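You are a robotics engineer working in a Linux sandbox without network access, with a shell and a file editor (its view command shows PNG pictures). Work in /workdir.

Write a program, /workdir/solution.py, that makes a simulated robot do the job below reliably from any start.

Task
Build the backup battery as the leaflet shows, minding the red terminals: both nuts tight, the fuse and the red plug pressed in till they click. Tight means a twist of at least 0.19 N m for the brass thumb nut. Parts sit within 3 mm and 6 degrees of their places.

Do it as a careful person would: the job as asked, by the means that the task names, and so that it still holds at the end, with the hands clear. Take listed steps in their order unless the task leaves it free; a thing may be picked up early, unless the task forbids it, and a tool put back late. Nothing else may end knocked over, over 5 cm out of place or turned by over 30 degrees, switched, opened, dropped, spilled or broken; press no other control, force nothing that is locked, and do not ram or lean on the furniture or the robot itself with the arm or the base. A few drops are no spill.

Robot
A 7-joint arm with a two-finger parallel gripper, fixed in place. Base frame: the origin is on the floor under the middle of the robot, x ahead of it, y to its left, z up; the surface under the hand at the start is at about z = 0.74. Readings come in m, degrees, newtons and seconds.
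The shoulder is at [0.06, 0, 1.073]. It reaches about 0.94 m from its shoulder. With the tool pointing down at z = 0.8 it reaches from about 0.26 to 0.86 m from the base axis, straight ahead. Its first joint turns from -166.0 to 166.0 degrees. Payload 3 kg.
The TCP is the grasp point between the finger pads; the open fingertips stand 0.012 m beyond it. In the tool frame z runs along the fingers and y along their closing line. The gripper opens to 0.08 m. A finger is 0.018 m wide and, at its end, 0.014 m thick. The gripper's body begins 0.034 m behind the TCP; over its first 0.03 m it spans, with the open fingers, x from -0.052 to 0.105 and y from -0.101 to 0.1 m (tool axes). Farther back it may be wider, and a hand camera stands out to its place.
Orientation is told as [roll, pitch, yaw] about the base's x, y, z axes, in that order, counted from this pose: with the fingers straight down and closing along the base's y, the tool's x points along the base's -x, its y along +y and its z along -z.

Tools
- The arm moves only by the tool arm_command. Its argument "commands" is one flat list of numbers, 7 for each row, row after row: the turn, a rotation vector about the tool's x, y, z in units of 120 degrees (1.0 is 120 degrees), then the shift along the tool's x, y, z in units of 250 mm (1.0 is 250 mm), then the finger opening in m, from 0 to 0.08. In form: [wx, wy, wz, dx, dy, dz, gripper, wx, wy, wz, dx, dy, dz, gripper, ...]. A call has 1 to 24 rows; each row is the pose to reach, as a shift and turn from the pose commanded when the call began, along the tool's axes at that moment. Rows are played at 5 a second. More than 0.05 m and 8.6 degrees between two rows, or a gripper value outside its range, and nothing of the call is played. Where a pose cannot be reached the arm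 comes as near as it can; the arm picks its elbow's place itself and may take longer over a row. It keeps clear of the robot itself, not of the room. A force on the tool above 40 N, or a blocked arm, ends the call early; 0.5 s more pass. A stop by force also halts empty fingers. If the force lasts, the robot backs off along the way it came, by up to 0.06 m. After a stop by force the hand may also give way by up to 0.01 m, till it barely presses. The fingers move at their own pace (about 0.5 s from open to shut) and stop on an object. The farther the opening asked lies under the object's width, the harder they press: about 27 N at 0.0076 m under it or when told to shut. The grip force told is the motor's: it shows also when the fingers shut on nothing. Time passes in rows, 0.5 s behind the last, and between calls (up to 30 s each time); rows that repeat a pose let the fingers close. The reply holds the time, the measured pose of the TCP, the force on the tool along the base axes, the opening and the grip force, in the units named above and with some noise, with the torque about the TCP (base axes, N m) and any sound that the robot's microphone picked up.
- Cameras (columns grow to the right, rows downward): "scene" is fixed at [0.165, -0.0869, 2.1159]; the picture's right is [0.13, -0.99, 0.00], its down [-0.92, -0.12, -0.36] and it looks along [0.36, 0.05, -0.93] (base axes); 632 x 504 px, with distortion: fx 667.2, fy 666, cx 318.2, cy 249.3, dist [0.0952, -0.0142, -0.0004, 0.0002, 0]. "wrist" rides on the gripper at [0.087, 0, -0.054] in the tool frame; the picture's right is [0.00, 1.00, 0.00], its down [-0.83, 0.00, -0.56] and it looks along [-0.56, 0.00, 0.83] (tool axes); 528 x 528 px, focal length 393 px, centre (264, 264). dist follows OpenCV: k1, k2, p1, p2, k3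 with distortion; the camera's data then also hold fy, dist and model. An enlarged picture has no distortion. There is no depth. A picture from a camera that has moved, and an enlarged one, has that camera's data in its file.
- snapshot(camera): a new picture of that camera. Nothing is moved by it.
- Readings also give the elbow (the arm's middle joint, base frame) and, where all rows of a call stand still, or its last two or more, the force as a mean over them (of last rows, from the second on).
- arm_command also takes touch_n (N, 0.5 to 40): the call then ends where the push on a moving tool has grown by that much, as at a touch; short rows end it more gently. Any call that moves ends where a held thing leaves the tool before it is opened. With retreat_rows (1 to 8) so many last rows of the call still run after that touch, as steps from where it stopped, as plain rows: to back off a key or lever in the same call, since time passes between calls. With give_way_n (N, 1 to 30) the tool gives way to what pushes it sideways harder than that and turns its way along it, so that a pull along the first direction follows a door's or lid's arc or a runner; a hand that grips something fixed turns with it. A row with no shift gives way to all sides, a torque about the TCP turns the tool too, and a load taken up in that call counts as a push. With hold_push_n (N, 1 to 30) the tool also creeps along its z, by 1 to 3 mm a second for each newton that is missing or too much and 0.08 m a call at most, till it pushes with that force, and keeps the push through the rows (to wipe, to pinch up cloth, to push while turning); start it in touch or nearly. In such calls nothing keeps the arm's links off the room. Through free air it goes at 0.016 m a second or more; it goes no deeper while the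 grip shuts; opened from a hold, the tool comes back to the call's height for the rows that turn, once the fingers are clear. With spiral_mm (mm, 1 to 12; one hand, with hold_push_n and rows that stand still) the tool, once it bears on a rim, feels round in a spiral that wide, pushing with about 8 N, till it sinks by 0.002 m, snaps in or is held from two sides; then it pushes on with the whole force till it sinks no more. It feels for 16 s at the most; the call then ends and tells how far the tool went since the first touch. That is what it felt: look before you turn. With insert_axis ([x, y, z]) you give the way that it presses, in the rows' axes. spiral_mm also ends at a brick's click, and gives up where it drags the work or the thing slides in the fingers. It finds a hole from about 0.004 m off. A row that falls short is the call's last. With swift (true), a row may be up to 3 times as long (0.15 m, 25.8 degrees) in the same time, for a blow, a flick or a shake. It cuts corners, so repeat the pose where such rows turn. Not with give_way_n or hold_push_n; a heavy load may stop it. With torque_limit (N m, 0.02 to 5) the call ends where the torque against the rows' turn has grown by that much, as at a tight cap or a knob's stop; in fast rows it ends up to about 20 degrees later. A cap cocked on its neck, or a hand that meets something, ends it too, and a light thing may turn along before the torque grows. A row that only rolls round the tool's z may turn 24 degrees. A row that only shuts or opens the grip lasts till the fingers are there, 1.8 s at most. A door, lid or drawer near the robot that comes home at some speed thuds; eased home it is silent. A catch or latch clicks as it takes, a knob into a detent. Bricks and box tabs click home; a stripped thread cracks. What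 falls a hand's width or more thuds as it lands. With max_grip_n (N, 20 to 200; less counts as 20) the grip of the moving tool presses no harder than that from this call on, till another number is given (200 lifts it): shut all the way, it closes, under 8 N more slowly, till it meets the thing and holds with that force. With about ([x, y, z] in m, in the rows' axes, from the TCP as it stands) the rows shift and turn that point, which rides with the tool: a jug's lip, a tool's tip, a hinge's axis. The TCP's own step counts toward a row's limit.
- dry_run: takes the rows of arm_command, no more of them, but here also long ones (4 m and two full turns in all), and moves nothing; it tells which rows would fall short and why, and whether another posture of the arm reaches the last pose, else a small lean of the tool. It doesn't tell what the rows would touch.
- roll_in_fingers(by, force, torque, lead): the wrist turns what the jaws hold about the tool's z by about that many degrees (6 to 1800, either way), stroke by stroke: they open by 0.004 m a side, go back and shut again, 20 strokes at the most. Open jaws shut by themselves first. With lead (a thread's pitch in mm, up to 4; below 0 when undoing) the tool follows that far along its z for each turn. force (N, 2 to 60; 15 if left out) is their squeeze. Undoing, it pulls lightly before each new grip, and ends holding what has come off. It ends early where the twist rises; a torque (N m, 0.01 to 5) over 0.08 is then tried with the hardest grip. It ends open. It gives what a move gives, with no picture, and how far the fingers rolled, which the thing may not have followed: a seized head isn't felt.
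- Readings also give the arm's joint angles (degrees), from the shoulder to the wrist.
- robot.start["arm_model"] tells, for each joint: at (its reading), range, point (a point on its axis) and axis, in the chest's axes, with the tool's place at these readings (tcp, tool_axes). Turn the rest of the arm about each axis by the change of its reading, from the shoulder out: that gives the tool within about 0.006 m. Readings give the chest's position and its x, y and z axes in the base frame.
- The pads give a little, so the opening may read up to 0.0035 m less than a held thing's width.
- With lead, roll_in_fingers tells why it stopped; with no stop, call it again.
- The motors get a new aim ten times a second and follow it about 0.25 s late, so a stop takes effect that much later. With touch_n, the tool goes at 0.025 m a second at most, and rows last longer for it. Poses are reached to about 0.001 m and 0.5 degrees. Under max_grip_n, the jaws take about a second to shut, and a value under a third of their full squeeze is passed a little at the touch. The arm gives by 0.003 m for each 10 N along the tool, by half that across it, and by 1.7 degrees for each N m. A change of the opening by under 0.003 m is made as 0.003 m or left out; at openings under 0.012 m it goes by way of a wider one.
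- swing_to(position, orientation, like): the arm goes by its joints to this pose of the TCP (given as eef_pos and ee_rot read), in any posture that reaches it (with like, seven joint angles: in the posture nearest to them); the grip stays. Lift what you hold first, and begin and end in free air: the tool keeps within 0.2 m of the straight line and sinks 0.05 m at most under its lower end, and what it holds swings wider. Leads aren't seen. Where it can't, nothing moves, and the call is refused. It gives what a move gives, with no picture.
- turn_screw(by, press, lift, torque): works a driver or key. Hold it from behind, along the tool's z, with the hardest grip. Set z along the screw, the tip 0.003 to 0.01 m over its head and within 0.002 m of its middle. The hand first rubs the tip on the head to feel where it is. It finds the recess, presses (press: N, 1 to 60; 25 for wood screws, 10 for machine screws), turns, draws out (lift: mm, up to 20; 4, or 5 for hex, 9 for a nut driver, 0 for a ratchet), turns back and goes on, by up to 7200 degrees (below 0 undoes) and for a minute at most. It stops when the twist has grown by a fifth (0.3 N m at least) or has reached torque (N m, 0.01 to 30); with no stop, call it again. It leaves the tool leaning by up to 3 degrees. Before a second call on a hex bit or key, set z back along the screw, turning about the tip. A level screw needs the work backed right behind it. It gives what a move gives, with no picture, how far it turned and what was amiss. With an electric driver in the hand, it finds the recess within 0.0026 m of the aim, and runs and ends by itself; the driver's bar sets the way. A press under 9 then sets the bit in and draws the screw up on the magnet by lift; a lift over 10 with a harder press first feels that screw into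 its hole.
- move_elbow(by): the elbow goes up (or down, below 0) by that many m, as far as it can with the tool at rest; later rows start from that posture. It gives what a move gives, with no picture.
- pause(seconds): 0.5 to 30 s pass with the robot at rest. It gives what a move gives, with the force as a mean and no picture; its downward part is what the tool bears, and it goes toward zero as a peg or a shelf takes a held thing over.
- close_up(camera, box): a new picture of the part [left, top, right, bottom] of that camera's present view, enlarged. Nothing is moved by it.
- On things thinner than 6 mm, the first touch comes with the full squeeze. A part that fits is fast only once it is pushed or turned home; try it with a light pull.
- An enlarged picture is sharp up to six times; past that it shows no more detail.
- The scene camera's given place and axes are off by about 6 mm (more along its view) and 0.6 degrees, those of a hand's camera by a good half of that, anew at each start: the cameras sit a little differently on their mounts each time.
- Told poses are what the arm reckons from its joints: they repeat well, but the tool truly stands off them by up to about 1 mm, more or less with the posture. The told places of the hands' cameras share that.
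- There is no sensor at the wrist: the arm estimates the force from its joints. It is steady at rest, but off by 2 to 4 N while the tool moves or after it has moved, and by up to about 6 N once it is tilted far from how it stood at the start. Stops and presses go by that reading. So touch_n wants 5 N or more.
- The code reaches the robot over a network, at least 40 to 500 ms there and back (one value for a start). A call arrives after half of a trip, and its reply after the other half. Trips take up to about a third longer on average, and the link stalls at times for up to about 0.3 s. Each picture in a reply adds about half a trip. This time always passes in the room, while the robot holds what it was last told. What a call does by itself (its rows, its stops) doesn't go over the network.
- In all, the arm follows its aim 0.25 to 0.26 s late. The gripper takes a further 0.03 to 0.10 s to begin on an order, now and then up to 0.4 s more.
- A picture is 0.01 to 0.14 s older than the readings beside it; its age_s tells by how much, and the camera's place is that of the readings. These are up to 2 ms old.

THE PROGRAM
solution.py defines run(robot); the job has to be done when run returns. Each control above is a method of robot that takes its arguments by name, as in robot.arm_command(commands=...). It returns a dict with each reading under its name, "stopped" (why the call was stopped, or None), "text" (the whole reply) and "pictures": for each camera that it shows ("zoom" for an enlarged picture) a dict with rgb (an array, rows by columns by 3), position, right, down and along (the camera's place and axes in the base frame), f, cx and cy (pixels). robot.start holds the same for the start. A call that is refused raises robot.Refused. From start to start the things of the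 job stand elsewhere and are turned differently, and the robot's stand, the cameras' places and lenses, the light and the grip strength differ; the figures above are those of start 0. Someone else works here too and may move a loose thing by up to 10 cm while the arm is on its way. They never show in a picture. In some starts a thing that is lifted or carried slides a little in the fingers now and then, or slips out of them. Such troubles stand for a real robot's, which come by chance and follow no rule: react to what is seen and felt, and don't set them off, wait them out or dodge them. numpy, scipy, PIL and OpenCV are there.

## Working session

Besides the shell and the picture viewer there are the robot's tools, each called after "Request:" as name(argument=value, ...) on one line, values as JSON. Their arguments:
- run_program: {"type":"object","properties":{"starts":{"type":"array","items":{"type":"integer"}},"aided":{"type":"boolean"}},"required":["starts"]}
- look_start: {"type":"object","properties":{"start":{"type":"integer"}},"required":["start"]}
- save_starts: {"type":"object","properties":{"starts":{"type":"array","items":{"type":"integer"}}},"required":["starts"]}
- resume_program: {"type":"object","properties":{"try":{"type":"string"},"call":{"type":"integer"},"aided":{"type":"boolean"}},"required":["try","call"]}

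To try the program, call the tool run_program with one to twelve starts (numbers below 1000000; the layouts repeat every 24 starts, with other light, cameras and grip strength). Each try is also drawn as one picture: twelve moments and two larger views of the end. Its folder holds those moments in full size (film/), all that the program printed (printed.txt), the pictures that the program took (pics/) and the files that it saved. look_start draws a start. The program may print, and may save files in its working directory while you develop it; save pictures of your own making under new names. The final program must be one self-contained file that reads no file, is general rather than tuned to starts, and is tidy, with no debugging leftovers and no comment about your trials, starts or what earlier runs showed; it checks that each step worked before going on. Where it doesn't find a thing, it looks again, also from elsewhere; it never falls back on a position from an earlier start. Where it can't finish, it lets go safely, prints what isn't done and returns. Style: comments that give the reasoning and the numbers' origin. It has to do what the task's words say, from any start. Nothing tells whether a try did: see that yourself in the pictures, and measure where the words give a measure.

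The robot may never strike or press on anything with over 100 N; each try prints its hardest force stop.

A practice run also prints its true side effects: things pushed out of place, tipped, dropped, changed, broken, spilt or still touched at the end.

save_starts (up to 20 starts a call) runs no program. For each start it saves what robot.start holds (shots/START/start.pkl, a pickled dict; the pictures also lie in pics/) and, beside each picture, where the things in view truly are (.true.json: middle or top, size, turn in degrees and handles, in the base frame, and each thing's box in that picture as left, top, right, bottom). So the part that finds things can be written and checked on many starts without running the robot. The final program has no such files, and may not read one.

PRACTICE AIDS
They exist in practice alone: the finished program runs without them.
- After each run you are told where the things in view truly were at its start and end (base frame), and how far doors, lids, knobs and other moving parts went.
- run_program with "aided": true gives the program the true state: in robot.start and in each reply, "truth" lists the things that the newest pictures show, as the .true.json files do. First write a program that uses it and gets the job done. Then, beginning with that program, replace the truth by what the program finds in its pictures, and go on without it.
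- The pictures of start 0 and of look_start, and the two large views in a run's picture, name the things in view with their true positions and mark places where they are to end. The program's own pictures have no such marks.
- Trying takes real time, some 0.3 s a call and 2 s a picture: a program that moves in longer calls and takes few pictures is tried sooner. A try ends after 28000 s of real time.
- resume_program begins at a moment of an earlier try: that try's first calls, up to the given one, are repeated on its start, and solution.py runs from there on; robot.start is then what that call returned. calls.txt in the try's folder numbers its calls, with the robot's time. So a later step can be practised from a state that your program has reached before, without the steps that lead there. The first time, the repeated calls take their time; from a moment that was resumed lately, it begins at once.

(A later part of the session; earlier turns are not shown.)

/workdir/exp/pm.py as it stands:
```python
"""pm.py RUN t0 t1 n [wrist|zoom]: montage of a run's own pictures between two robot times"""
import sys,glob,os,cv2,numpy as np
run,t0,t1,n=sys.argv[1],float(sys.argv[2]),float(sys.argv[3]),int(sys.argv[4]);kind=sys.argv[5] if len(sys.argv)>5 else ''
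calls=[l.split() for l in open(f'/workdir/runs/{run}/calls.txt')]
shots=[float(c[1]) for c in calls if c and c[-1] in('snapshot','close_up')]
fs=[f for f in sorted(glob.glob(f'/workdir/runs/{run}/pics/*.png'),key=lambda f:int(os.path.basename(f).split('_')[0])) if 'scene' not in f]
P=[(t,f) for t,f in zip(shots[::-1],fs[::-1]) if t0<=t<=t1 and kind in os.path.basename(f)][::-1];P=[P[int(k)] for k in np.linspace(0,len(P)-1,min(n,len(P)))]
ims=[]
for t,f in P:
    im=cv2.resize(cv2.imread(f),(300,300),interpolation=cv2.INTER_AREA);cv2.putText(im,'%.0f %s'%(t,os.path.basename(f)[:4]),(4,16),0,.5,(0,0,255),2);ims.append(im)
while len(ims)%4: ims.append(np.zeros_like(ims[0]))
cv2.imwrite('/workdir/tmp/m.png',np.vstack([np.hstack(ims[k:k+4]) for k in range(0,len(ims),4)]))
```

Request:
run_program(starts=[270,271,272,273,274,275])

```text
start 270: the program ran to its end; ended at 1528 s after 1040 calls; force stops 0; side effects: none; picture: runs/064_start270/film.png
truly, at the start (base frame, m): battery frame middle [0.42, 0.361, 0.821], turned 52.0 degrees; blue battery cell middle [0.274, 0.432, 0.79], turned 101.0 degrees; blue battery cell middle [0.242, 0.75, 0.79], turned -9.0 degrees; blue battery cell middle [0.264, 0.572, 0.79], turned 127.0 degrees; blue battery cell middle [0.19, 0.471, 0.79], turned -90.0 degrees; green cell divider middle [0.325, 0.689, 0.796], turned -49.0 degrees; orange cell link middle [0.466, 0.603, 0.753], turned -70.0 degrees; green cell divider middle [0.353, 0.656, 0.796], turned -49.0 degrees; orange cell link middle [0.585, 0.537, 0.753], turned 108.0 degrees; green cell divider middle [0.377, 0.628, 0.796], turned -49.0 degrees; orange cell link middle [0.573, 0.398, 0.758], turned -8.0 degrees; black battery lid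 middle [0.784, 0.402, 0.764], turned -45.0 degrees; brass thumb nut middle [0.398, 0.52, 0.748], turned 175.0 degrees; brass thumb nut middle [0.639, 0.124, 0.748], turned -1.0 degrees; yellow fuse middle [0.655, 0.587, 0.744], turned -121.0 degrees; red isolator plug middle [0.544, 0.574, 0.749], turned -76.0 degrees
truly, at the end (base frame, m): battery frame middle [0.417, 0.362, 0.821], turned 50.0 degrees; blue battery cell middle [0.446, 0.397, 0.799], turned -130.0 degrees; blue battery cell middle [0.427, 0.374, 0.799], turned 50.0 degrees; blue battery cell middle [0.387, 0.327, 0.799], turned 49.0 degrees; blue battery cell middle [0.407, 0.351, 0.799], turned -130.0 degrees; black battery lid middle [0.417, 0.363, 0.878], turned 50.0 degrees; brass thumb nut middle [0.461, 0.415, 0.893], turned -115.0 degrees; brass thumb nut middle [0.373, 0.31, 0.893], turned 110.0 degrees; yellow fuse middle [0.394, 0.336, 0.903], turned 49.0 degrees; red isolator plug middle [0.44, 0.391, 0.906], turned 51.0 degrees; fuse block middle [0.662, 0.28, 0.748], turned -45.0 degrees; link board middle [0.559, 0.332, 0.747], turned -45.0 degrees; lid rest middle [0.696, 0.378, 0.756], turned -43.0 degrees
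the right front link: the link slipped out of the fingers
The battery is built.

start 271: the program ran to its end; ended at 1712 s after 1118 calls; force stops 0; side effects: none; picture: runs/064_start271/film.png
truly, at the start (base frame, m): battery frame middle [0.633, -0.004, 0.821], turned -93.0 degrees; blue battery cell middle [0.744, 0.072, 0.79], turned 30.0 degrees; blue battery cell middle [0.446, 0.01, 0.79], turned -155.0 degrees; blue battery cell middle [0.476, 0.112, 0.79], turned -93.0 degrees; blue battery cell middle [0.605, 0.324, 0.79], turned 54.0 degrees; green cell divider middle [0.716, 0.28, 0.796], turned -104.0 degrees; orange cell link middle [0.567, -0.337, 0.753], turned -54.0 degrees; green cell divider middle [0.706, 0.239, 0.796], turned -104.0 degrees; orange cell link middle [0.505, 0.048, 0.753], turned 56.0 degrees; green cell divider middle [0.697, 0.202, 0.796], turned -104.0 degrees; orange cell link middle [0.522, -0.212, 0.75], turned -52.0 degrees; black battery lid middle [0.801, -0.255, 0.768], turned -175.0 degrees; brass thumb nut middle [0.431, -0.161, 0.748], turned -38.0 degrees; brass thumb nut middle [0.516, -0.007, 0.748], turned -89.0 degrees; yellow fuse middle [0.722, -0.094, 0.744], turned -107.0 degrees; red isolator plug middle [0.493, -0.078, 0.749], turned -65.0 degrees
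truly, at the end (base frame, m): battery frame middle [0.63, -0.004, 0.821], turned -94.0 degrees; black battery lid middle [0.631, -0.005, 0.878], turned -94.0 degrees; brass thumb nut middle [0.626, -0.073, 0.893], turned 7.0 degrees; brass thumb nut middle [0.635, 0.064, 0.893], turned 158.0 degrees; red isolator plug middle [0.628, -0.041, 0.906], turned -94.0 degrees; link board middle [0.535, -0.167, 0.747], turned -84.0 degrees; fuse block middle [0.615, -0.27, 0.748], turned -90.0 degrees; lid rest middle [0.727, -0.271, 0.756], turned -91.0 degrees; backup battery leaflet middle [0.895, 0.107, 0.873], turned -87.0 degrees
cell 1: the cell slipped out of the fingers
the left nut: the nut seems to have been moved
the left nut: the nut isn't where it was
The battery is built.

start 272: the program ran to its end; ended at 1675 s after 995 calls; force stops 0; side effects: none; picture: runs/064_start272/film.png
truly, at the start (base frame, m): battery frame middle [0.532, 0.563, 0.821], turned 38.0 degrees; blue battery cell middle [0.548, 0.368, 0.79], turned 125.0 degrees; blue battery cell middle [0.187, 0.59, 0.79], turned 57.0 degrees; blue battery cell middle [0.454, 0.315, 0.79], turned 144.0 degrees; blue battery cell middle [0.267, 0.575, 0.79], turned 143.0 degrees; green cell divider middle [0.353, 0.671, 0.796], turned -74.0 degrees; orange cell link middle [0.523, 0.267, 0.757], turned -56.0 degrees; green cell divider middle [0.365, 0.63, 0.796], turned -74.0 degrees; orange cell link middle [0.661, 0.527, 0.753], turned 71.0 degrees; green cell divider middle [0.375, 0.594, 0.796], turned -74.0 degrees; orange cell link middle [0.661, 0.128, 0.753], turned 135.0 degrees; black battery lid middle [0.822, 0.371, 0.769], turned -157.0 degrees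; brass thumb nut middle [0.635, 0.475, 0.748], turned 104.0 degrees; brass thumb nut middle [0.877, 0.26, 0.748], turned -134.0 degrees; yellow fuse middle [0.427, 0.434, 0.744], turned 144.0 degrees; red isolator plug middle [0.616, 0.407, 0.749], turned -164.0 degrees
truly, at the end (base frame, m): battery frame middle [0.528, 0.567, 0.821], turned 36.0 degrees; black battery lid middle [0.527, 0.568, 0.878], turned 36.0 degrees; brass thumb nut middle [0.472, 0.526, 0.893], turned 177.0 degrees; brass thumb nut middle [0.583, 0.608, 0.893], turned -144.0 degrees; yellow fuse middle [0.498, 0.547, 0.903], turned -144.0 degrees; red isolator plug middle [0.556, 0.589, 0.906], turned -144.0 degrees; fuse block middle [0.697, 0.244, 0.748], turned -45.0 degrees; lid rest middle [0.771, 0.359, 0.756], turned -65.0 degrees; link board middle [0.586, 0.285, 0.747], turned -32.0 degrees
the right nut: the nut seems to have been moved
the right nut: the nut isn't where it was
The battery is built.

start 273: the program ran to its end; ended at 2718 s after 1617 calls; force stops 0; side effects: bb block was pushed out of place; picture: runs/064_start273/film.png
truly, at the start (base frame, m): battery frame middle [0.477, 0.271, 0.821], turned 13.0 degrees; blue battery cell middle [0.5, 0.566, 0.79], turned -177.0 degrees; blue battery cell middle [0.763, 0.396, 0.79], turned 138.0 degrees; blue battery cell middle [0.759, 0.263, 0.79], turned 9.0 degrees; blue battery cell middle [0.451, 0.462, 0.79], turned 47.0 degrees; green cell divider middle [0.652, 0.588, 0.796], turned -76.0 degrees; orange cell link middle [0.629, 0.228, 0.753], turned 27.0 degrees; green cell divider middle [0.662, 0.547, 0.796], turned -76.0 degrees; orange cell link middle [0.5, -0.014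, 0.753], turned -70.0 degrees; green cell divider middle [0.671, 0.511, 0.796], turned -76.0 degrees; orange cell link middle [0.68, 0.332, 0.753], turned 150.0 degrees; black battery lid middle [0.763, 0.168, 0.779], turned 6.0 degrees; brass thumb nut middle [0.427, 0.105, 0.748], turned 82.0 degrees; brass thumb nut middle [0.69, -0.053, 0.748], turned -120.0 degrees; yellow fuse middle [0.658, 0.151, 0.744], turned -2.0 degrees; red isolator plug middle [0.822, 0.042, 0.749], turned 25.0 degrees
truly, at the end (base frame, m): battery frame middle [0.477, 0.271, 0.821], turned 13.0 degrees; blue battery cell middle [0.462, 0.267, 0.799], turned -167.0 degrees; blue battery cell middle [0.521, 0.281, 0.799], turned -167.0 degrees; blue battery cell middle [0.432, 0.261, 0.799], turned 13.0 degrees; blue battery cell middle [0.492, 0.275, 0.799], turned 13.0 degrees; green cell divider middle [0.477, 0.271, 0.813], turned 13.0 degrees; orange cell link middle [0.629, 0.228, 0.753], turned 27.0 degrees; green cell divider middle [0.5, -0.171, 0.741], turned 45.0 degrees; orange cell link middle [0.496, -0.02, 0.753], turned -71.0 degrees; green cell divider middle [0.447, 0.265, 0.813], turned 13.0 degrees; orange cell link middle [0.68, 0.332, 0.753], turned 150.0 degrees; black battery lid middle [0.763, 0.169, 0.779], turned 6.0 degrees; brass thumb nut middle [0.427, 0.105, 0.748], turned 82.0 degrees; brass thumb nut middle [0.69, -0.053, 0.748], turned -120.0 degrees; yellow fuse middle [0.658, 0.151, 0.744], turned -2.0 degrees; red isolator plug middle [0.822, 0.042, 0.749], turned 25.0 degrees
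the left divider: it doesn't sit right
the left divider: the divider lies otherwise than it seemed
the left divider: it won't go in
the left divider: it won't go in
the left divider: it won't go in
the left divider: it won't go in
the left divider: it won't go in
the left divider: it won't go in
the left divider: the grip on the divider failed
the middle divider: the divider lies otherwise than it seemed
the middle divider: the divider lies otherwise than it seemed
the middle divider: a holder lies 0.367 m from where it was
the middle divider: the fingers met something on the way to the divider
the middle divider: the fingers met something on the way to the divider
the middle divider: the fingers met something on the way to the divider
the right divider: the divider seems to have been moved
the right divider: a link lies 0.007 m from where it was
the right divider: the fingers met something on the way to the divider
the right divider: the fingers met something on the way to the divider
the right divider: the divider lies otherwise than it seemed
the right divider: the hand has no room
the right divider: the fingers met something on the way to the divider
the right divider: the fingers met something on the way to the divider
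the right divider: the fingers met something on the way to the divider
the right divider: the divider lies otherwise than it seemed
the right divider: the divider lies otherwise than it seemed
the right divider: the hand has no room
the right divider: the hand has no room
the right divider: the hand has no room
the right divider: the fingers met something on the way to the divider
the right divider: the fingers met something on the way to the divider
the right divider: the divider lies otherwise than it seemed
the right divider: the hand has no room
the right divider: a holder lies 0.434 m from where it was
Given up: the right divider isn't in its place.
Not done: the right divider, the rear link, the left front link, the right front link, the lid, the left nut, the right nut, the fuse, the plug.

start 274: the program ran to its end; ended at 1550 s after 1096 calls; force stops 0; side effects: none; picture: runs/064_start274/film.png
truly, at the start (base frame, m): battery frame middle [0.551, 0.481, 0.821], turned -45.0 degrees; blue battery cell middle [0.517, 0.728, 0.79], turned -77.0 degrees; blue battery cell middle [0.352, 0.789, 0.79], turned 174.0 degrees; blue battery cell middle [0.44, 0.347, 0.79], turned -138.0 degrees; blue battery cell middle [0.252, 0.551, 0.79], turned 146.0 degrees; green cell divider middle [0.329, 0.659, 0.796], turned -35.0 degrees; orange cell link middle [0.448, 0.448, 0.753], turned 167.0 degrees; green cell divider middle [0.364, 0.635, 0.796], turned -35.0 degrees; orange cell link middle [0.67, 0.596, 0.753], turned 174.0 degrees; green cell divider middle [0.395, 0.613, 0.796], turned -35.0 degrees; orange cell link middle [0.672, 0.169, 0.753], turned -145.0 degrees; black battery lid middle [0.779, 0.469, 0.778], turned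 -69.0 degrees; brass thumb nut middle [0.812, 0.191, 0.748], turned 123.0 degrees; brass thumb nut middle [0.577, 0.247, 0.748], turned 123.0 degrees; yellow fuse middle [0.489, 0.274, 0.744], turned -5.0 degrees; red isolator plug middle [0.515, 0.349, 0.749], turned -109.0 degrees
truly, at the end (base frame, m): battery frame middle [0.537, 0.446, 0.821], turned -43.0 degrees; blue battery cell middle [0.571, 0.415, 0.799], turned 137.0 degrees; orange cell link middle [0.548, 0.413, 0.853], turned 138.0 degrees; black battery lid middle [0.538, 0.446, 0.878], turned -43.0 degrees; brass thumb nut middle [0.487, 0.493, 0.893], turned -88.0 degrees; brass thumb nut middle [0.588, 0.399, 0.893], turned -145.0 degrees; yellow fuse middle [0.512, 0.471, 0.903], turned -43.0 degrees; red isolator plug middle [0.564, 0.421, 0.906], turned -43.0 degrees; link board middle [0.629, 0.332, 0.747], turned -45.0 degrees; fuse block middle [0.732, 0.279, 0.748], turned -45.0 degrees; lid rest middle [0.783, 0.388, 0.756], turned -45.0 degrees
the rear link: the link seems to have been moved
the rear link: the link isn't where it was
The battery is built.

start 275: the program ran to its end; ended at 1915 s after 1180 calls; force stops 0; side effects: none; picture: runs/064_start275/film.png
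truly, at the start (base frame, m): battery frame middle [0.639, 0.009, 0.821], turned -80.0 degrees; blue battery cell middle [0.448, 0.26, 0.79], turned 132.0 degrees; blue battery cell middle [0.526, 0.06, 0.79], turned -128.0 degrees; blue battery cell middle [0.547, 0.22, 0.79], turned 59.0 degrees; blue battery cell middle [0.756, 0.177, 0.79], turned 48.0 degrees; green cell divider middle [0.646, 0.265, 0.796], turned -79.0 degrees; orange cell link middle [0.45, -0.133, 0.753], turned 122.0 degrees; green cell divider middle [0.654, 0.223, 0.796], turned -79.0 degrees; orange cell link middle [0.679, -0.356, 0.753], turned 163.0 degrees; green cell divider middle [0.661, 0.186, 0.796], turned -79.0 degrees; orange cell link middle [0.524, -0.201, 0.753], turned -1.0 degrees; black battery lid middle [0.923, -0.128, 0.768], turned 61.0 degrees; brass thumb nut middle [0.522, 0.0, 0.748], turned 153.0 degrees; brass thumb nut middle [0.458, -0.208, 0.748], turned -40.0 degrees; yellow fuse middle [0.551, -0.291, 0.744], turned 21.0 degrees; red isolator plug middle [0.426, 0.017, 0.749], turned 104.0 degrees
truly, at the end (base frame, m): battery frame middle [0.64, 0.01, 0.821], turned -82.0 degrees; blue battery cell middle [0.642, -0.005, 0.799], turned -82.0 degrees; blue battery cell middle [0.638, 0.025, 0.799], turned 98.0 degrees; blue battery cell middle [0.647, -0.036, 0.799], turned 98.0 degrees; blue battery cell middle [0.633, 0.055, 0.799], turned -82.0 degrees; black battery lid middle [0.641, 0.009, 0.878], turned -82.0 degrees; brass thumb nut middle [0.649, -0.058, 0.893], turned -124.0 degrees; brass thumb nut middle [0.63, 0.078, 0.893], turned 23.0 degrees; yellow fuse middle [0.636, 0.045, 0.903], turned -82.0 degrees; red isolator plug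 middle [0.646, -0.027, 0.906], turned -77.0 degrees; fuse block middle [0.615, -0.27, 0.748], turned -90.0 degrees; lid rest middle [0.849, -0.174, 0.756], turned -68.0 degrees; link board middle [0.58, -0.16, 0.747], turned -90.0 degrees
cell 3: a nut lies 0.001 m from where it was
cell 4: stopped on the way: stopped in row 3: the held thing left the tool; the commanded pose is now the measured one
cell 4: the cell slipped out of the fingers
cell 4: a divider lies 0.052 m from where it was
the lid: the lid slipped out of the fingers
The battery is built.
```

```bash
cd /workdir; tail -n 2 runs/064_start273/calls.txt
```

```text
1616 2715.8 s arm_command
1617 2718.0 s arm_command
```

View /workdir/runs/064_start273/film.png

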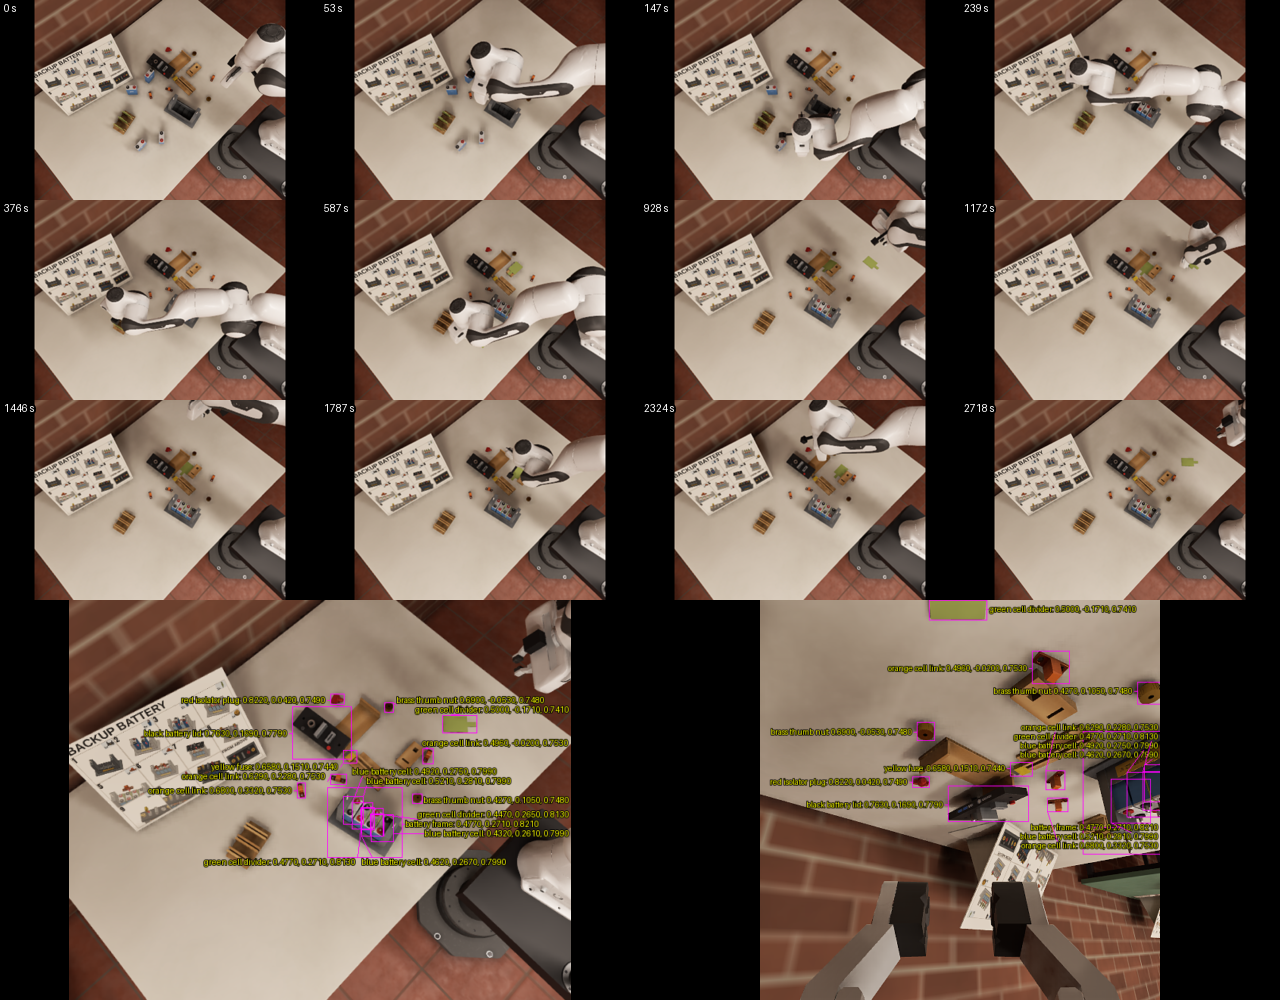

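```bash
cd /workdir && python3 exp/pm.py 064_start273 300 480 20 zoom
```

```text
(no output)
```

View /workdir/tmp/m.png

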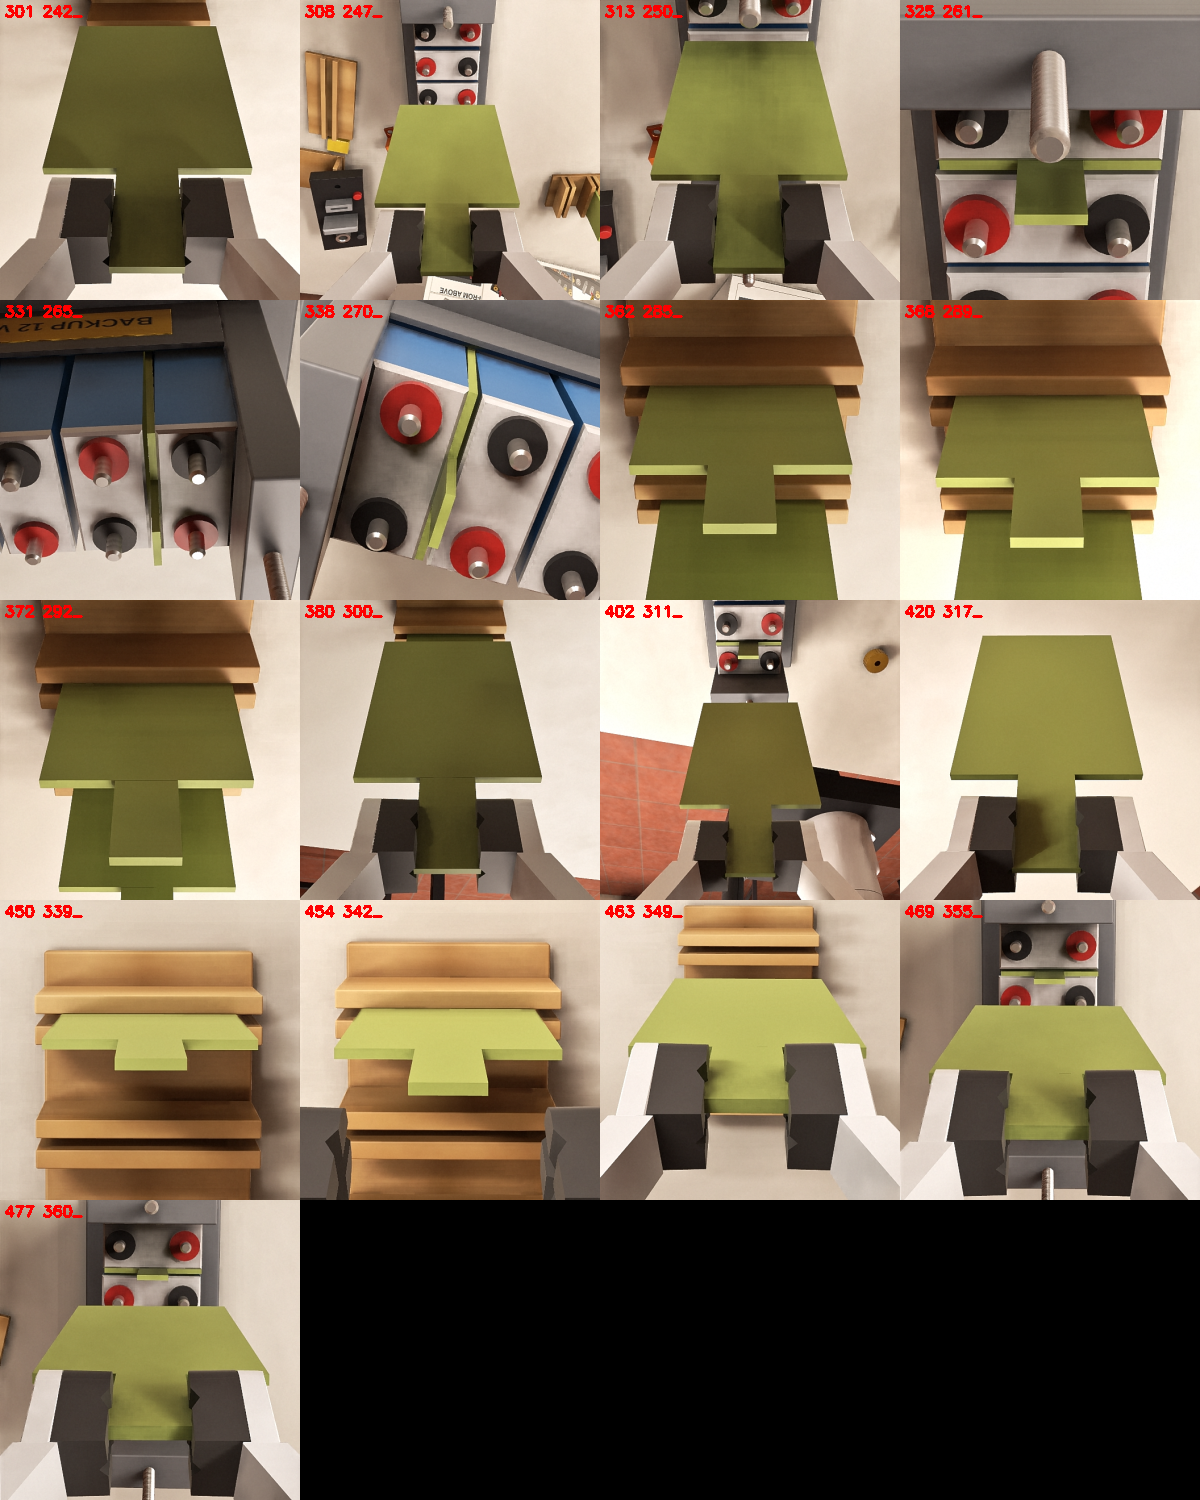

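```bash
cd /workdir && cat exp/runpics.py exp/replay.py; sed -n 1,60p exp/dev.py | cut -c1-220; ls runs/064_start273/pics | sort -n | sed -n 1,12p; ls runs/064_start273/pics | grep -E "^2[5-8][0-9]_" | grep png | tr '\n' ' '; cat runs/064_start273/pics/261_zoom.json; cat src/c2_parts.py | sed -n 1,76p
```

```text
import json
from PIL import Image
def getpic(path):
    p=json.load(open(path.replace('.png','.json')));p['rgb']=np.array(Image.open(path).convert('RGB'));return p
def run_state(run,cp):
    c=pickle.load(open(f'/workdir/runs/{run}/cp_{cp}.pkl','rb'))
    o=Optics();o.mount,o.white=c['mount'],c['white']
    things=[Thing(n,SHAPES.get(n) or Shape([block("table",0,29,s[0]/MM,60,0,305)]),T) for n,T,s,v in c['things']]
    st=c['start'];T0=pose(Rotation.from_euler("xyz",st["ee_rot"],degrees=True).as_matrix()@DOWN,st["eef_pos"])
    cam=inv(T0)@View(st['pictures']['wrist'],o).told
    return c,o,things,cam
def runview(run,name,o,cam,opening):
    v=View(getpic(f'/workdir/runs/{run}/pics/{name}.png'),o);T=v.told@inv(cam);v.cover=fingers(T,opening);return v,T
def six(D): return f'{D[:3,3]*1e3}mm {np.degrees(rotvec_of(D[:3,:3]))}deg'
class FakeRobot:
    Refused=RuntimeError
    def __init__(s,start): s.start=start
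def offline_job(run,cp):
    c,o,things,cam=run_state(run,cp)
    job=Job(FakeRobot(c['start']));b=job.bench;b.optics.mount,b.optics.white,b.margin=o.mount,o.white,c['margin']
    b.things=things;b.built=[things[k] for k in c['built']]
    return job
def callpics(run):
    """call number -> picture name"""
    calls=[l.split() for l in open(f'/workdir/runs/{run}/calls.txt')]
    shots=[int(c[0]) for c in calls if c and c[-1] in('snapshot','close_up')]
    fs=sorted(glob.glob(f'/workdir/runs/{run}/pics/*.png'),key=lambda f:int(os.path.basename(f).split('_')[0]))
    fs=[os.path.basename(f)[:-4] for f in fs if 'scene' not in f]
    return dict(zip(shots[::-1],fs[::-1]))
exec(open('/workdir/exp/load.py').read());exec(open('/workdir/exp/runpics.py').read());exec(open('/workdir/exp/dev.py').read())
def replay(S):
    d=pickle.load(open(f'/workdir/tmp/sv_{S}.pkl','rb'));job=Job(FakeRobot(d['start']));b=job.bench
    rec=d['rec'];mk=lambda r:View(r['pic'],b.optics,fingers(r['T'],.08))
    b.sweep=lambda aside=0:[mk(r) for r in rec[:-5]]
    b.vantage=lambda *a,**k:None
    it=iter(rec[-5:]);b.look=lambda *a,**k:[mk(next(it))]
    b.scores={}
    old=b.seek
    def seek(th,views,rests):
        ol=b.locate;L=[]
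        def loc(t,*a,**k):
            r=ol(t,*a,**k);L.append((round(float(r[0]),2),round(float(r[1]),2)));return r
        b.locate=loc;r=old(th,views,rests);b.locate=ol;b.scores[id(th)]=L
        if not r: print('   not found',th.name,L)
        b.keep=getattr(b,'keep',[])+[th];return r
    b.seek=seek
    b.survey();return job,d
def report(job,d,full=False):
    b=job.bench;truth=d['truth'];TRUE['divider rack']='rack';used=set()
    for t in b.things:
        c=[(np.linalg.norm(t.middle-u['centre']),i) for i,u in enumerate(truth) if TRUE.get(u['name'])==t.name]
        if t.name=='leaflet': continue
        e,i=min(c) if c else (9,-1);used.add(i);u=truth[i]
        tilt=angle_between(t.T[:3,2],UP);dy=(heading(t.T[:3,0])-u["yaw"]+180)%360-180
        if t.name not in('frame','cell','lid'): dy=(dy+90)%180-90
        if t.name in('rail','plug'): dy=0
        L=b.scores.get(id(t),[])
        bad=(e>.004 and (i>=0 or t.name not in('rack','stand','rail','holder'))) or i>=0 and (abs(dy)>4 and t.name not in('nut','fuse')) or len(L)>1
        if bad or full: print('  ',versus(t,truth),L[:5])
    for i,u in enumerate(truth):
        if i not in used and u['name'] in TRUE: print('   MISSED',u['name'],u['centre'],u['yaw'],u['tilt'])
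TRUE={'battery frame':'frame','blue battery cell':'cell','green cell divider':'divider','orange cell link':'link','black battery lid':'lid','brass thumb nut':'nut','yellow fuse':'fuse','red isolator plug':'plug','link bo
def draw(view,things,others=(),scale=1):
    im=cv2.resize(view.rgb,None,fx=scale,fy=scale,interpolation=cv2.INTER_CUBIC)
    for th in things:
        o=Outline(th,view,.001,others,count=1500)
        if len(o.points):
            for u in o.uv*scale: im[int(u[1]):int(u[1])+scale,int(u[0]):int(u[0])+scale]=(0,255,0) if th.name!='divider' else (255,0,255)
    return im
def versus(th,truth):
    c=[t for t in truth if TRUE.get(t['name'])==th.name]
    tilt=angle_between(th.T[:3,2],UP)
    s=f"{th.name:7s} {th.middle.round(3)} yaw {heading(th.T[:3,0]):5.0f} tilt {tilt:4.0f} lift {th.lift*1e3:4.1f}"
    if c:
        t=min(c,key=lambda t:np.linalg.norm(th.middle-t['centre']))
        s+=f" | err {((th.middle-t['centre'])*1e3).round(1)} yaw {t['yaw']:.0f} tilt {t['tilt']}"
    return s
def draw_belief(view,th,others=(),scale=2,spread=.5):
    im=cv2.resize(view.rgb,None,fx=scale,fy=scale,interpolation=cv2.INTER_CUBIC)
    o=Outline(th,view,3*spread*MM,others)
    if len(o.points):
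        w,b=o.match(np.zeros(len(o.points)),spread*MM)
        for u,x in zip(o.uv*scale,b): cv2.circle(im,(int(u[0]),int(u[1])),2,(0,int(255*x),int(255*(1-x))),-1)
    return im
000_scene.json
000_scene.png
000_wrist.json
000_wrist.png
003_wrist.json
003_wrist.png
007_wrist.json
007_wrist.png
010_wrist.json
010_wrist.png
014_wrist.json
014_wrist.png
250_zoom.png 260_wrist.png 261_zoom.png 264_wrist.png 265_zoom.png 269_wrist.png 270_zoom.png 273_wrist.png 276_wrist.png 279_wrist.png 284_wrist.png 285_zoom.png 288_wrist.png 289_zoom.png {"position": [0.3609, 0.2427, 0.9973], "right": [-0.2277, 0.9738, 0.0045], "down": [0.7975, 0.1839, 0.5746], "along": [0.5587, 0.1343, -0.8185], "f": 1300.0, "cx": 260.4, "cy": 463.1, "age_s": 0.02}
# ---------------------------------------------------------------- the parts
# Sizes in mm, measured on enlarged pictures from several sides. Each part has its origin at the
# middle of its foot and stands as in the finished battery: x runs along the frame, to the right
# as the leaflet shows it, and y to the back, away from the label.

PITCH = 30.6  # from cell to cell: 27 of cell and a gap of 3.6 for the divider
STUD_X = 68.8
POST_Y = 18
FLOOR, RIB_TOP, PILLAR_TOP, STUD_TOP = 8.5, 23, 128.8, 163
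DISC_TOP, POST_TOP = 91, 101  # on a cell
LID_TOP, FUSE_SEAT, PLUG_SEAT, SOCKET_X = 16, 28, 30, 36  # on the lid
BLADE, PIN = 10.2, 12  # what the fuse and the plug sink in by
SLOT_X = 24  # on the holder
LEAD = 1  # of the studs' thread
SIDES = (-1, 1)

SHAPES = {
    "frame": Shape(
        [block("grey", 0, 0, 189.6, 99.6, 0, FLOOR), block("label", 0, -32.4, 80.5, 0.1, 12.6, 36.3)]
        + [block("grey", s * STUD_X, 0, 17.6, 64.6, FLOOR, PILLAR_TOP) for s in SIDES]
        + [peg("steel", s * STUD_X, 0, 5.8, PILLAR_TOP, STUD_TOP, top=1) for s in SIDES]
        + [block("grey", 0, s * 30.45, 120, 3.7, FLOOR, 42.5) for s in SIDES]
        + [block("grey", k * PITCH, 0, 2.2, 57.2, FLOOR, RIB_TOP) for k in (-1, 0, 1)]),
    "cell": Shape(
        [block("blue", 0, 0, 27, 56, 0, 84), block("white", 0, 0, 27, 56, 84, 88, top=1),
         peg("red", 0, POST_Y, 17, 88, DISC_TOP), peg("black", 0, -POST_Y, 17, 88, DISC_TOP)]
        + [peg("steel", 0, s * POST_Y, 6, DISC_TOP, POST_TOP, top=1) for s in SIDES]),
    "divider": Shape([block("green", 0, 0, 2.5, 55, 0, 73.4), block("green", 0, 0, 2.5, 16, 73.4, 100)]),
    "link": Shape(
        [block("orange", 0, 0, 14, 14, 3.9, 26, top=1.5), block("copper", 0, 0, 44.6, 14, 0, 3.9)],
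        [hole(s * PITCH / 2, 0, 8, z, facing) for s in SIDES for z, facing in ((3.9, 1), (0, -1))]),
    "lid": Shape(
        [block("black", 0, 0, 171.8, 69.9, 0, LID_TOP), block("silver", 0, 0, 12, 48, LID_TOP, 42, top=2),
         block("silver", -SOCKET_X, 0, 14, 36, LID_TOP, FUSE_SEAT), peg("steel", SOCKET_X, 0, 22, LID_TOP, PLUG_SEAT)]
        + [peg(colour, s * 50, 26, 12, LID_TOP, 21.6) for s, colour in zip(SIDES, ("red", "black"))]
        + [peg(colour, s * 1.5 * PITCH, POST_Y, 16, -24, 0) for s, colour in zip(SIDES, ("red", "black"))],
        [hole(s * STUD_X, 0, 7.7, LID_TOP) for s in SIDES]
        + [slot(-SOCKET_X, 0, 4.2, 23.3, FUSE_SEAT), hole(SOCKET_X, 0, 14, PLUG_SEAT)]),
    "nut": Shape([peg("brass", 0, 0, 25, 4, 17), peg("brass", 0, 0, 17.5, 0, 4)],
                 [hole(0, 0, 6.7, 17), hole(0, 0, 6.7, 0, -1)]),
    "fuse": Shape([block("yellow", 0, 0, 9, 29, BLADE, 32.1, top=1),
                   block("steel", 0, 0, 2.7, 22, 0, BLADE, foot=0.9)]),
    "plug": Shape([block("red", 0, 0, 7, 30, 15.8, 37.6, foot=1.4, top=1.4), peg("red", 0, 0, 20, PIN, 15.8),
                   peg("red", 0, 0, 11.8, 0, PIN, foot=1.15)]),
    # The wooden aids: a holder for fuse and plug, the dividers' rack, a rail and a stand.
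    "holder": Shape([block("wood", 0, 0, 90, 44, 0, 16)],
                    [slot(-SLOT_X, 0, 6.1, 25, 16), slot(SLOT_X, 0, 13.7, 13.7, 16)]),
    "rack": Shape([block("wood", 0, 0, 120, 72, 0, 6)]
                  + [block("wood", 40 * k + 5 * s, 0, 6, 72, 6, 30) for k in (-1, 0, 1) for s in SIDES]),
    "rail": Shape([block("wood", 0, 0, 120, 60, 0, 6)] + [block("wood", 0, 7 * s, 120, 6, 6, 14) for s in SIDES]),
    "stand": Shape([block("wood", 0, 0, 170, 80, 0, 6)] + [block("wood", 79 * s, 0, 6, 80, 6, 31.6) for s in SIDES]),
}

AIDS = dict(holder=16, rack=30, rail=14, stand=6)  # with the height of their tops, 30 mm from the middle
STUD = Shape([peg("steel", 0, 0, 5.8, -LID_TOP, STUD_TOP - PILLAR_TOP - LID_TOP, top=1)])  # from the lid's top
STOCK = dict(cell=4, lid=1, divider=3, fuse=1, plug=1, link=3, stand=1, rail=1, holder=1, rack=1, nut=2)
RACK_SLOTS = [shift(40 * MM * k, 0, 6 * MM) for k in (-1, 0, 1)]

# The ways that things may lie: the frame and the aids are never upset; a part lies on one of
# the large faces of its hull, or stands.
STANDING = np.eye(3)[None]
RESTS = dict.fromkeys(("frame", *AIDS), STANDING)
RESTS.update({name: np.concatenate([STANDING, shape.rests]) for name, shape in SHAPES.items() if name not in RESTS})
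RESTS["nut"] = np.array([np.eye(3), rx(180), rx(90)])

# The turns that leave a part looking and fitting the same.
TWINS = {name: [pose(rz(a)) for a in range(0, 360, step)] for name, step in dict(
    cell=360, lid=360, divider=180, link=180, fuse=180, plug=180, nut=45).items()}
OVERTURNED = pose(rx(180), (0, 0, 21 * MM))  # a nut the other way up, with its knurl in the same place


def nearest_twin(name, T, other):
    if name == "nut":  # round, for all that matters
        return pose(tipping(other[:3, 2], T[:3, 2]) @ other[:3, :3], T[:3, 3])
    return min((T @ twin for twin in TWINS.get(name, [np.eye(4)])), key=lambda twin: gap(twin, other)[1])
```

```bash
cd /workdir && cat src/d_view.py | sed -n 1,232p
```

```text
# ---------------------------------------------------------------- pictures

class Optics:
    """What all pictures of the hand camera share."""

    def __init__(self):
        self.mount = np.eye(4)  # the camera's true pose in the axes of its told one
        self.white = None  # the colour of the table top


class View:
    """One picture of the hand camera. cover is what rode with the hand: the fingers and their load."""

    CELL = 2  # colours are judged on squares of this many pixels

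    def __init__(self, picture, optics, cover=()):
        self.rgb, self.optics, self.cover = picture["rgb"], optics, list(cover)
        self.size = np.array(self.rgb.shape[1::-1])
        axes = np.array([picture["right"], picture["down"], picture["along"]], float).T
        self.told = pose(Rotation.from_matrix(axes).as_matrix(), picture["position"])
        self.f, self.middle = float(picture["f"]), np.array([picture["cx"], picture["cy"]], float)
        self.depth = self.claim = None

    @property
    def camera(self):
        return self.told @ self.optics.mount

    @property
    def eye(self):
        return self.camera[:3, 3]

    def pixels(self, local):
        """Points in the camera's axes -> pixels; a pixel's middle is at its number + 0.5."""
        return local[..., :2] / np.maximum(local[..., 2:], 1e-3) * self.f + self.middle

    def project(self, points):
        return self.pixels(apply(inv(self.camera), points))

    def rays(self, uv):
        """Rays through pixels, in the base frame, scaled to unit depth."""
        xy = (np.asarray(uv, float) - self.middle) / self.f
        return np.concatenate([xy, np.ones_like(xy[..., :1])], -1) @ self.camera[:3, :3].T

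    def inside(self, uv, border=0.0):
        return ((uv >= border) & (uv < self.size - border)).all(-1)

    @cached_property
    def likeness(self):
        """For each of the SURFACES, how much likelier each square is under it than at large: -1 to 1."""
        colours = cv2.resize(self.rgb.astype(np.float32), tuple(self.size // self.CELL), interpolation=cv2.INTER_AREA)
        q = np.log(colours / self.optics.white + 0.05)
        x = np.stack([q[..., 0] - q[..., 1], q[..., 2] - q[..., 1], q.max(-1)], -1)
        densities = []
        for _, middle, spread, (uv, ul, vl) in SURFACES.values():
            root = np.linalg.cholesky(np.outer(spread, spread) * [[1, uv, ul], [uv, 1, vl], [ul, vl, 1]])
            densities.append((1 + (((x - middle) @ inv(root).T) ** 2).sum(-1) / 3) ** -3 / np.prod(np.diag(root)))
        mixture = np.tensordot([s[0] for s in SURFACES.values()], densities, 1)
        likeness = (np.clip(np.log(densities / mixture), -2, 2) / 2).astype(np.float32)
        glare = (colours[..., 0] > 245) & (colours[..., 1] > 215)  # any glossy face may mirror a lamp
        for name in GLOSSY:
            likeness[SURFACE_NUMBER[name], glare] = 0.4
        # A sheen pales yellow toward cream, which is less red than pale wood and brighter than the table.
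        cream = (x[..., 1] < -0.08) & (np.abs(x[..., 0]) < -0.3 * x[..., 1]) & (x[..., 2] > 0.05)
        likeness[SURFACE_NUMBER["yellow"], cream] = likeness[SURFACE_NUMBER["yellow"], cream].clip(0.4)
        return likeness

    def paint(self, things):
        """Note where the known things stand in the picture, and how well they explain it there."""
        self.depth = np.full(self.likeness.shape[1:], np.inf, np.float32)
        self.claim = np.zeros_like(self.depth)
        for thing in self.cover + list(things):
            self.add(thing)

    def add(self, thing):
        eye = apply(inv(thing.T), self.eye)
        for solid in thing.shape.solids:
            uv = self.project(apply(thing.T, solid.corners)) / self.CELL
            (u0, v0), (u1, v1) = np.clip([uv.min(0), uv.max(0) + 1], 0, self.depth.shape[::-1]).astype(int)
            if u1 > u0 and v1 > v0:
                grid = (np.stack(np.meshgrid(np.arange(u0, u1), np.arange(v0, v1)), -1) + 0.5) * self.CELL
                toward = self.rays(grid) @ (thing.T[:3, :3] @ solid.normals.T) + 1e-12
                t = (solid.offsets - solid.normals @ eye) / toward
                enter, leave = np.where(toward < 0, t, 0).max(-1), np.where(toward > 0, t, np.inf).min(-1)
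                area = np.s_[v0:v1, u0:u1]
                front = (enter < leave) & (enter < self.depth[area])
                self.depth[area][front] = enter[front]
                self.claim[area][front] = self.likeness[SURFACE_NUMBER[solid.colour]][area][front].clip(0)

    def lookup(self, local):
        """For points in the camera's axes: their squares' numbers, and which are in plain sight."""
        uv = self.pixels(local) / self.CELL
        rows, columns = self.depth.shape
        u, v = uv[..., 0], uv[..., 1]
        inside = (u >= 0) & (u < columns) & (v >= 0) & (v < rows)
        square = np.where(inside, v.astype(int) * columns + u.astype(int), 0)
        return square, inside & (local[..., 2] < self.depth.ravel()[square] + 3 * MM)

    @cached_property
    def smooth(self):
        # The root evens out the contrast between dark and bright parts.
        return cv2.GaussianBlur(np.sqrt((self.rgb.astype(np.float32) + 4) / 255), (0, 0), 0.8)

    def steps(self, uv, normal, reach, count=4):
        """The strongest colour steps on short lines through uv: their offsets (px) and strengths."""
        offsets = np.arange(-reach - 2, reach + 3.0)
        line = uv[:, None] + offsets[:, None] * normal[:, None] - 0.5
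        profile = 0
        for aside in (-2, 0, 2):
            at = (line + aside * normal[:, None, ::-1] * (1, -1)).astype(np.float32)
            profile = profile + cv2.remap(self.smooth, at[..., 0], at[..., 1], cv2.INTER_LINEAR,
                                          borderMode=cv2.BORDER_REPLICATE) / 3
        slope = np.linalg.norm(profile[:, 2:] - profile[:, :-2], axis=2)
        before, here, after = slope[:, :-2], slope[:, 1:-1], slope[:, 2:]
        peak = np.where((here > before) & (here >= after), here, 0)
        place = offsets[2:-2] + 0.5 * (before - after) / np.minimum(before - 2 * here + after, -1e-6)
        best = np.argsort(-peak, axis=1)[:, :count]
        return np.take_along_axis(place, best, 1), np.take_along_axis(peak, best, 1)


# ---------------------------------------------------------------- fitting edges

def hidden(points, eye, others):
    """Which points lie behind one of the other things."""
    result = np.zeros(len(points), bool)
    rays, distance = unit(points - eye), np.linalg.norm(points - eye, axis=1)
    for other in others:
        near = (np.linalg.norm(np.cross(rays, other.middle - eye), axis=1) < other.shape.radius) & ~result
        if near.any():
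            depth = other.shape.cast(apply(inv(other.T), eye), rays[near] @ other.T[:3, :3])[0]
            result[near] = depth < distance[near] - MM
    return result


class Outline:
    """The edges of a thing that one view should show, and the steps found within reach (m) of them."""

    FAINT = 0.02  # a step this small is about three times the pictures' grain

    def __init__(self, thing, view, reach, others, count=400):
        shape, T, self.view = thing.shape, thing.T, view
        self.scale = np.linalg.norm(thing.middle - view.eye) / view.f  # m per pixel
        self.points = np.zeros((0, 3))
        if not view.inside(view.project(thing.middle), -shape.radius / self.scale):
            return
        edge, share = shape.visible_edges(apply(inv(T), view.eye), max(3 * self.scale, 20 * shape.radius / count))
        world = apply(T, shape.edge_points(edge, share))
        keep = view.inside(view.project(world), 4)
        keep[keep] = ~hidden(world[keep], view.eye, view.cover + [o for o in others if o is not thing])
        if keep.sum() < 5:
            return
        self.edge, self.share = edge[keep], share[keep]
        self.points, self.uv = shape.edge_points(self.edge, self.share), view.project(world[keep])
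        along = unit(shape.ends[self.edge, 1] - shape.ends[self.edge, 0])
        self.normal = unit(view.project(apply(T, self.points + along * 0.1 * MM)) - self.uv)[:, ::-1] * (1, -1)
        self.found, strength = view.steps(self.uv, self.normal, int(np.clip(reach / self.scale, 3, 60)))
        strength = np.where(strength > 0.15 * strength[:, :1], strength, 0)
        self.strength = strength ** 2 / (strength ** 2 + (2 * self.FAINT) ** 2) * (strength > self.FAINT)
        self.strength *= self.colouring(thing)

    def colouring(self, thing):
        """How well the colours beside each step suit its edge, 0.2 to 1: where the thing lies they
        should be its own, but for glare, and beyond its outline they should be others."""
        view, shape = self.view, thing.shape
        expected, beside = [], []
        for aside in (-2.5, 2.5):
            rays = view.rays(self.uv + aside * self.normal) @ thing.T[:3, :3]
            depth, solid, _ = shape.cast(apply(inv(thing.T), view.eye), rays)
            expected.append(np.where(np.isfinite(depth), shape.layers[solid], -1)[:, None])
            at = self.uv[:, None] + (self.found[..., None] + aside) * self.normal[:, None]
            beside.append(np.clip(at // view.CELL, 0, view.size // view.CELL - 1).astype(int).T[::-1])
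        fits = []
        for own, other, (v, u) in zip(expected, expected[::-1], beside):
            fits.append(np.where(own >= 0, np.clip(0.85 + 0.5 * view.likeness[own, v.T, u.T], 0.45, 1),
                                 np.clip(1.2 - 0.75 * view.likeness[other, v.T, u.T], 0.45, 1)))
        return np.where(self.edge[:, None] < shape.n_solid_edges, fits[0] * fits[1], np.maximum(*fits))

    def moved(self, local):
        """How far (m) the edges have gone along their lines, with the thing at local in the camera's axes."""
        return ((self.view.pixels(apply(local, self.points)) - self.uv) * self.normal).sum(1) * self.scale

    def match(self, moved, spread):
        """The way (m) from each edge to its likeliest step, and the belief in that."""
        spread = max(spread, 0.7 * self.scale)
        way = self.found * self.scale - moved[:, None]
        belief = self.strength / (1 + (way / spread) ** 2 / 2) ** 2
        best = belief.argmax(1)[:, None]
        return np.take_along_axis(way, best, 1)[:, 0], np.take_along_axis(belief, best, 1)[:, 0]


# How far a fit may plausibly move a thing: turns (degrees), then shifts (mm).
ANYHOW = (15, 15, 15, 10, 10, 10)
ON_TABLE = (0.01, 0.01, 15, 10, 10, 0.01)
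MOUNT_SLACK = (0.5, 0.5, 0.5, 4, 4, 4)  # as the camera's data are said to be off


def adjust(things, views, others, spreads, slack, axes=np.eye(3), calibrate=False):
    """Move the things as one piece till their edges lie on those in the views, from coarse spreads (mm)
    to fine; slack counts along the axes. With calibrate each moves by itself, and the camera's mount is
    fitted too. Returns the share of the edges that were found."""
    optics = views[0].optics
    pivots = [pose(axes, thing.middle) for thing in (things if calibrate else things[:1])]
    pieces = [k * calibrate for k in range(len(things))]
    slack = np.reshape([MOUNT_SLACK if calibrate else (1e-6,) * 6] + [slack] * len(pivots), (-1, 2, 3))
    stiffness = (slack * [[np.pi / 180], [MM]]).ravel() ** -2.0
    x, mount = np.zeros(len(stiffness)), optics.mount
    rests = [inv(pivots[k]) @ thing.T for k, thing in zip(pieces, things)]
    probes = [nudge(e) for e in np.eye(6) * 1e-5]
    for spread in np.array(spreads) * MM:
        terms = []
        for (k, thing, rest), view in itertools.product(zip(pieces, things, rests), views):
            outline = Outline(thing, view, 3 * spread, others)
            if len(outline.points):
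                C, A = inv(view.camera), thing.T @ inv(rest)
                J = [outline.moved(inv(p) @ C @ thing.T) for p in probes]
                J += [outline.moved(C @ A @ p @ rest) for p in probes]
                # Neighbouring edge points err alike, so one view counts as 30 points at most.
                weight = min(1, 30 / len(outline.points)) / ((0.2 * MM) ** 2 + (0.6 * outline.scale) ** 2)
                terms.append((thing, outline, np.array(J).T / 1e-5, np.r_[0:6, 6 * k + 6:6 * k + 12], weight))
        for _ in range(4):
            H, b, beliefs = np.diag(stiffness), -stiffness * x, [np.zeros(10)]
            for thing, outline, J, columns, weight in terms:
                way, belief = outline.match(outline.moved(inv(outline.view.camera) @ thing.T), spread)
                H[np.ix_(columns, columns)] += weight * J.T @ (J * belief[:, None])
                b[columns] += weight * J.T @ (belief * way)
                beliefs.append(belief)
            x += np.linalg.solve(H, b)
            optics.mount = mount @ nudge(x[:6]) if calibrate else mount
            for k, thing, rest in zip(pieces, things, rests):
                thing.T = pivots[k] @ nudge(x[6 * k + 6:6 * k + 12]) @ rest
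    return float(np.concatenate(beliefs).mean())
```

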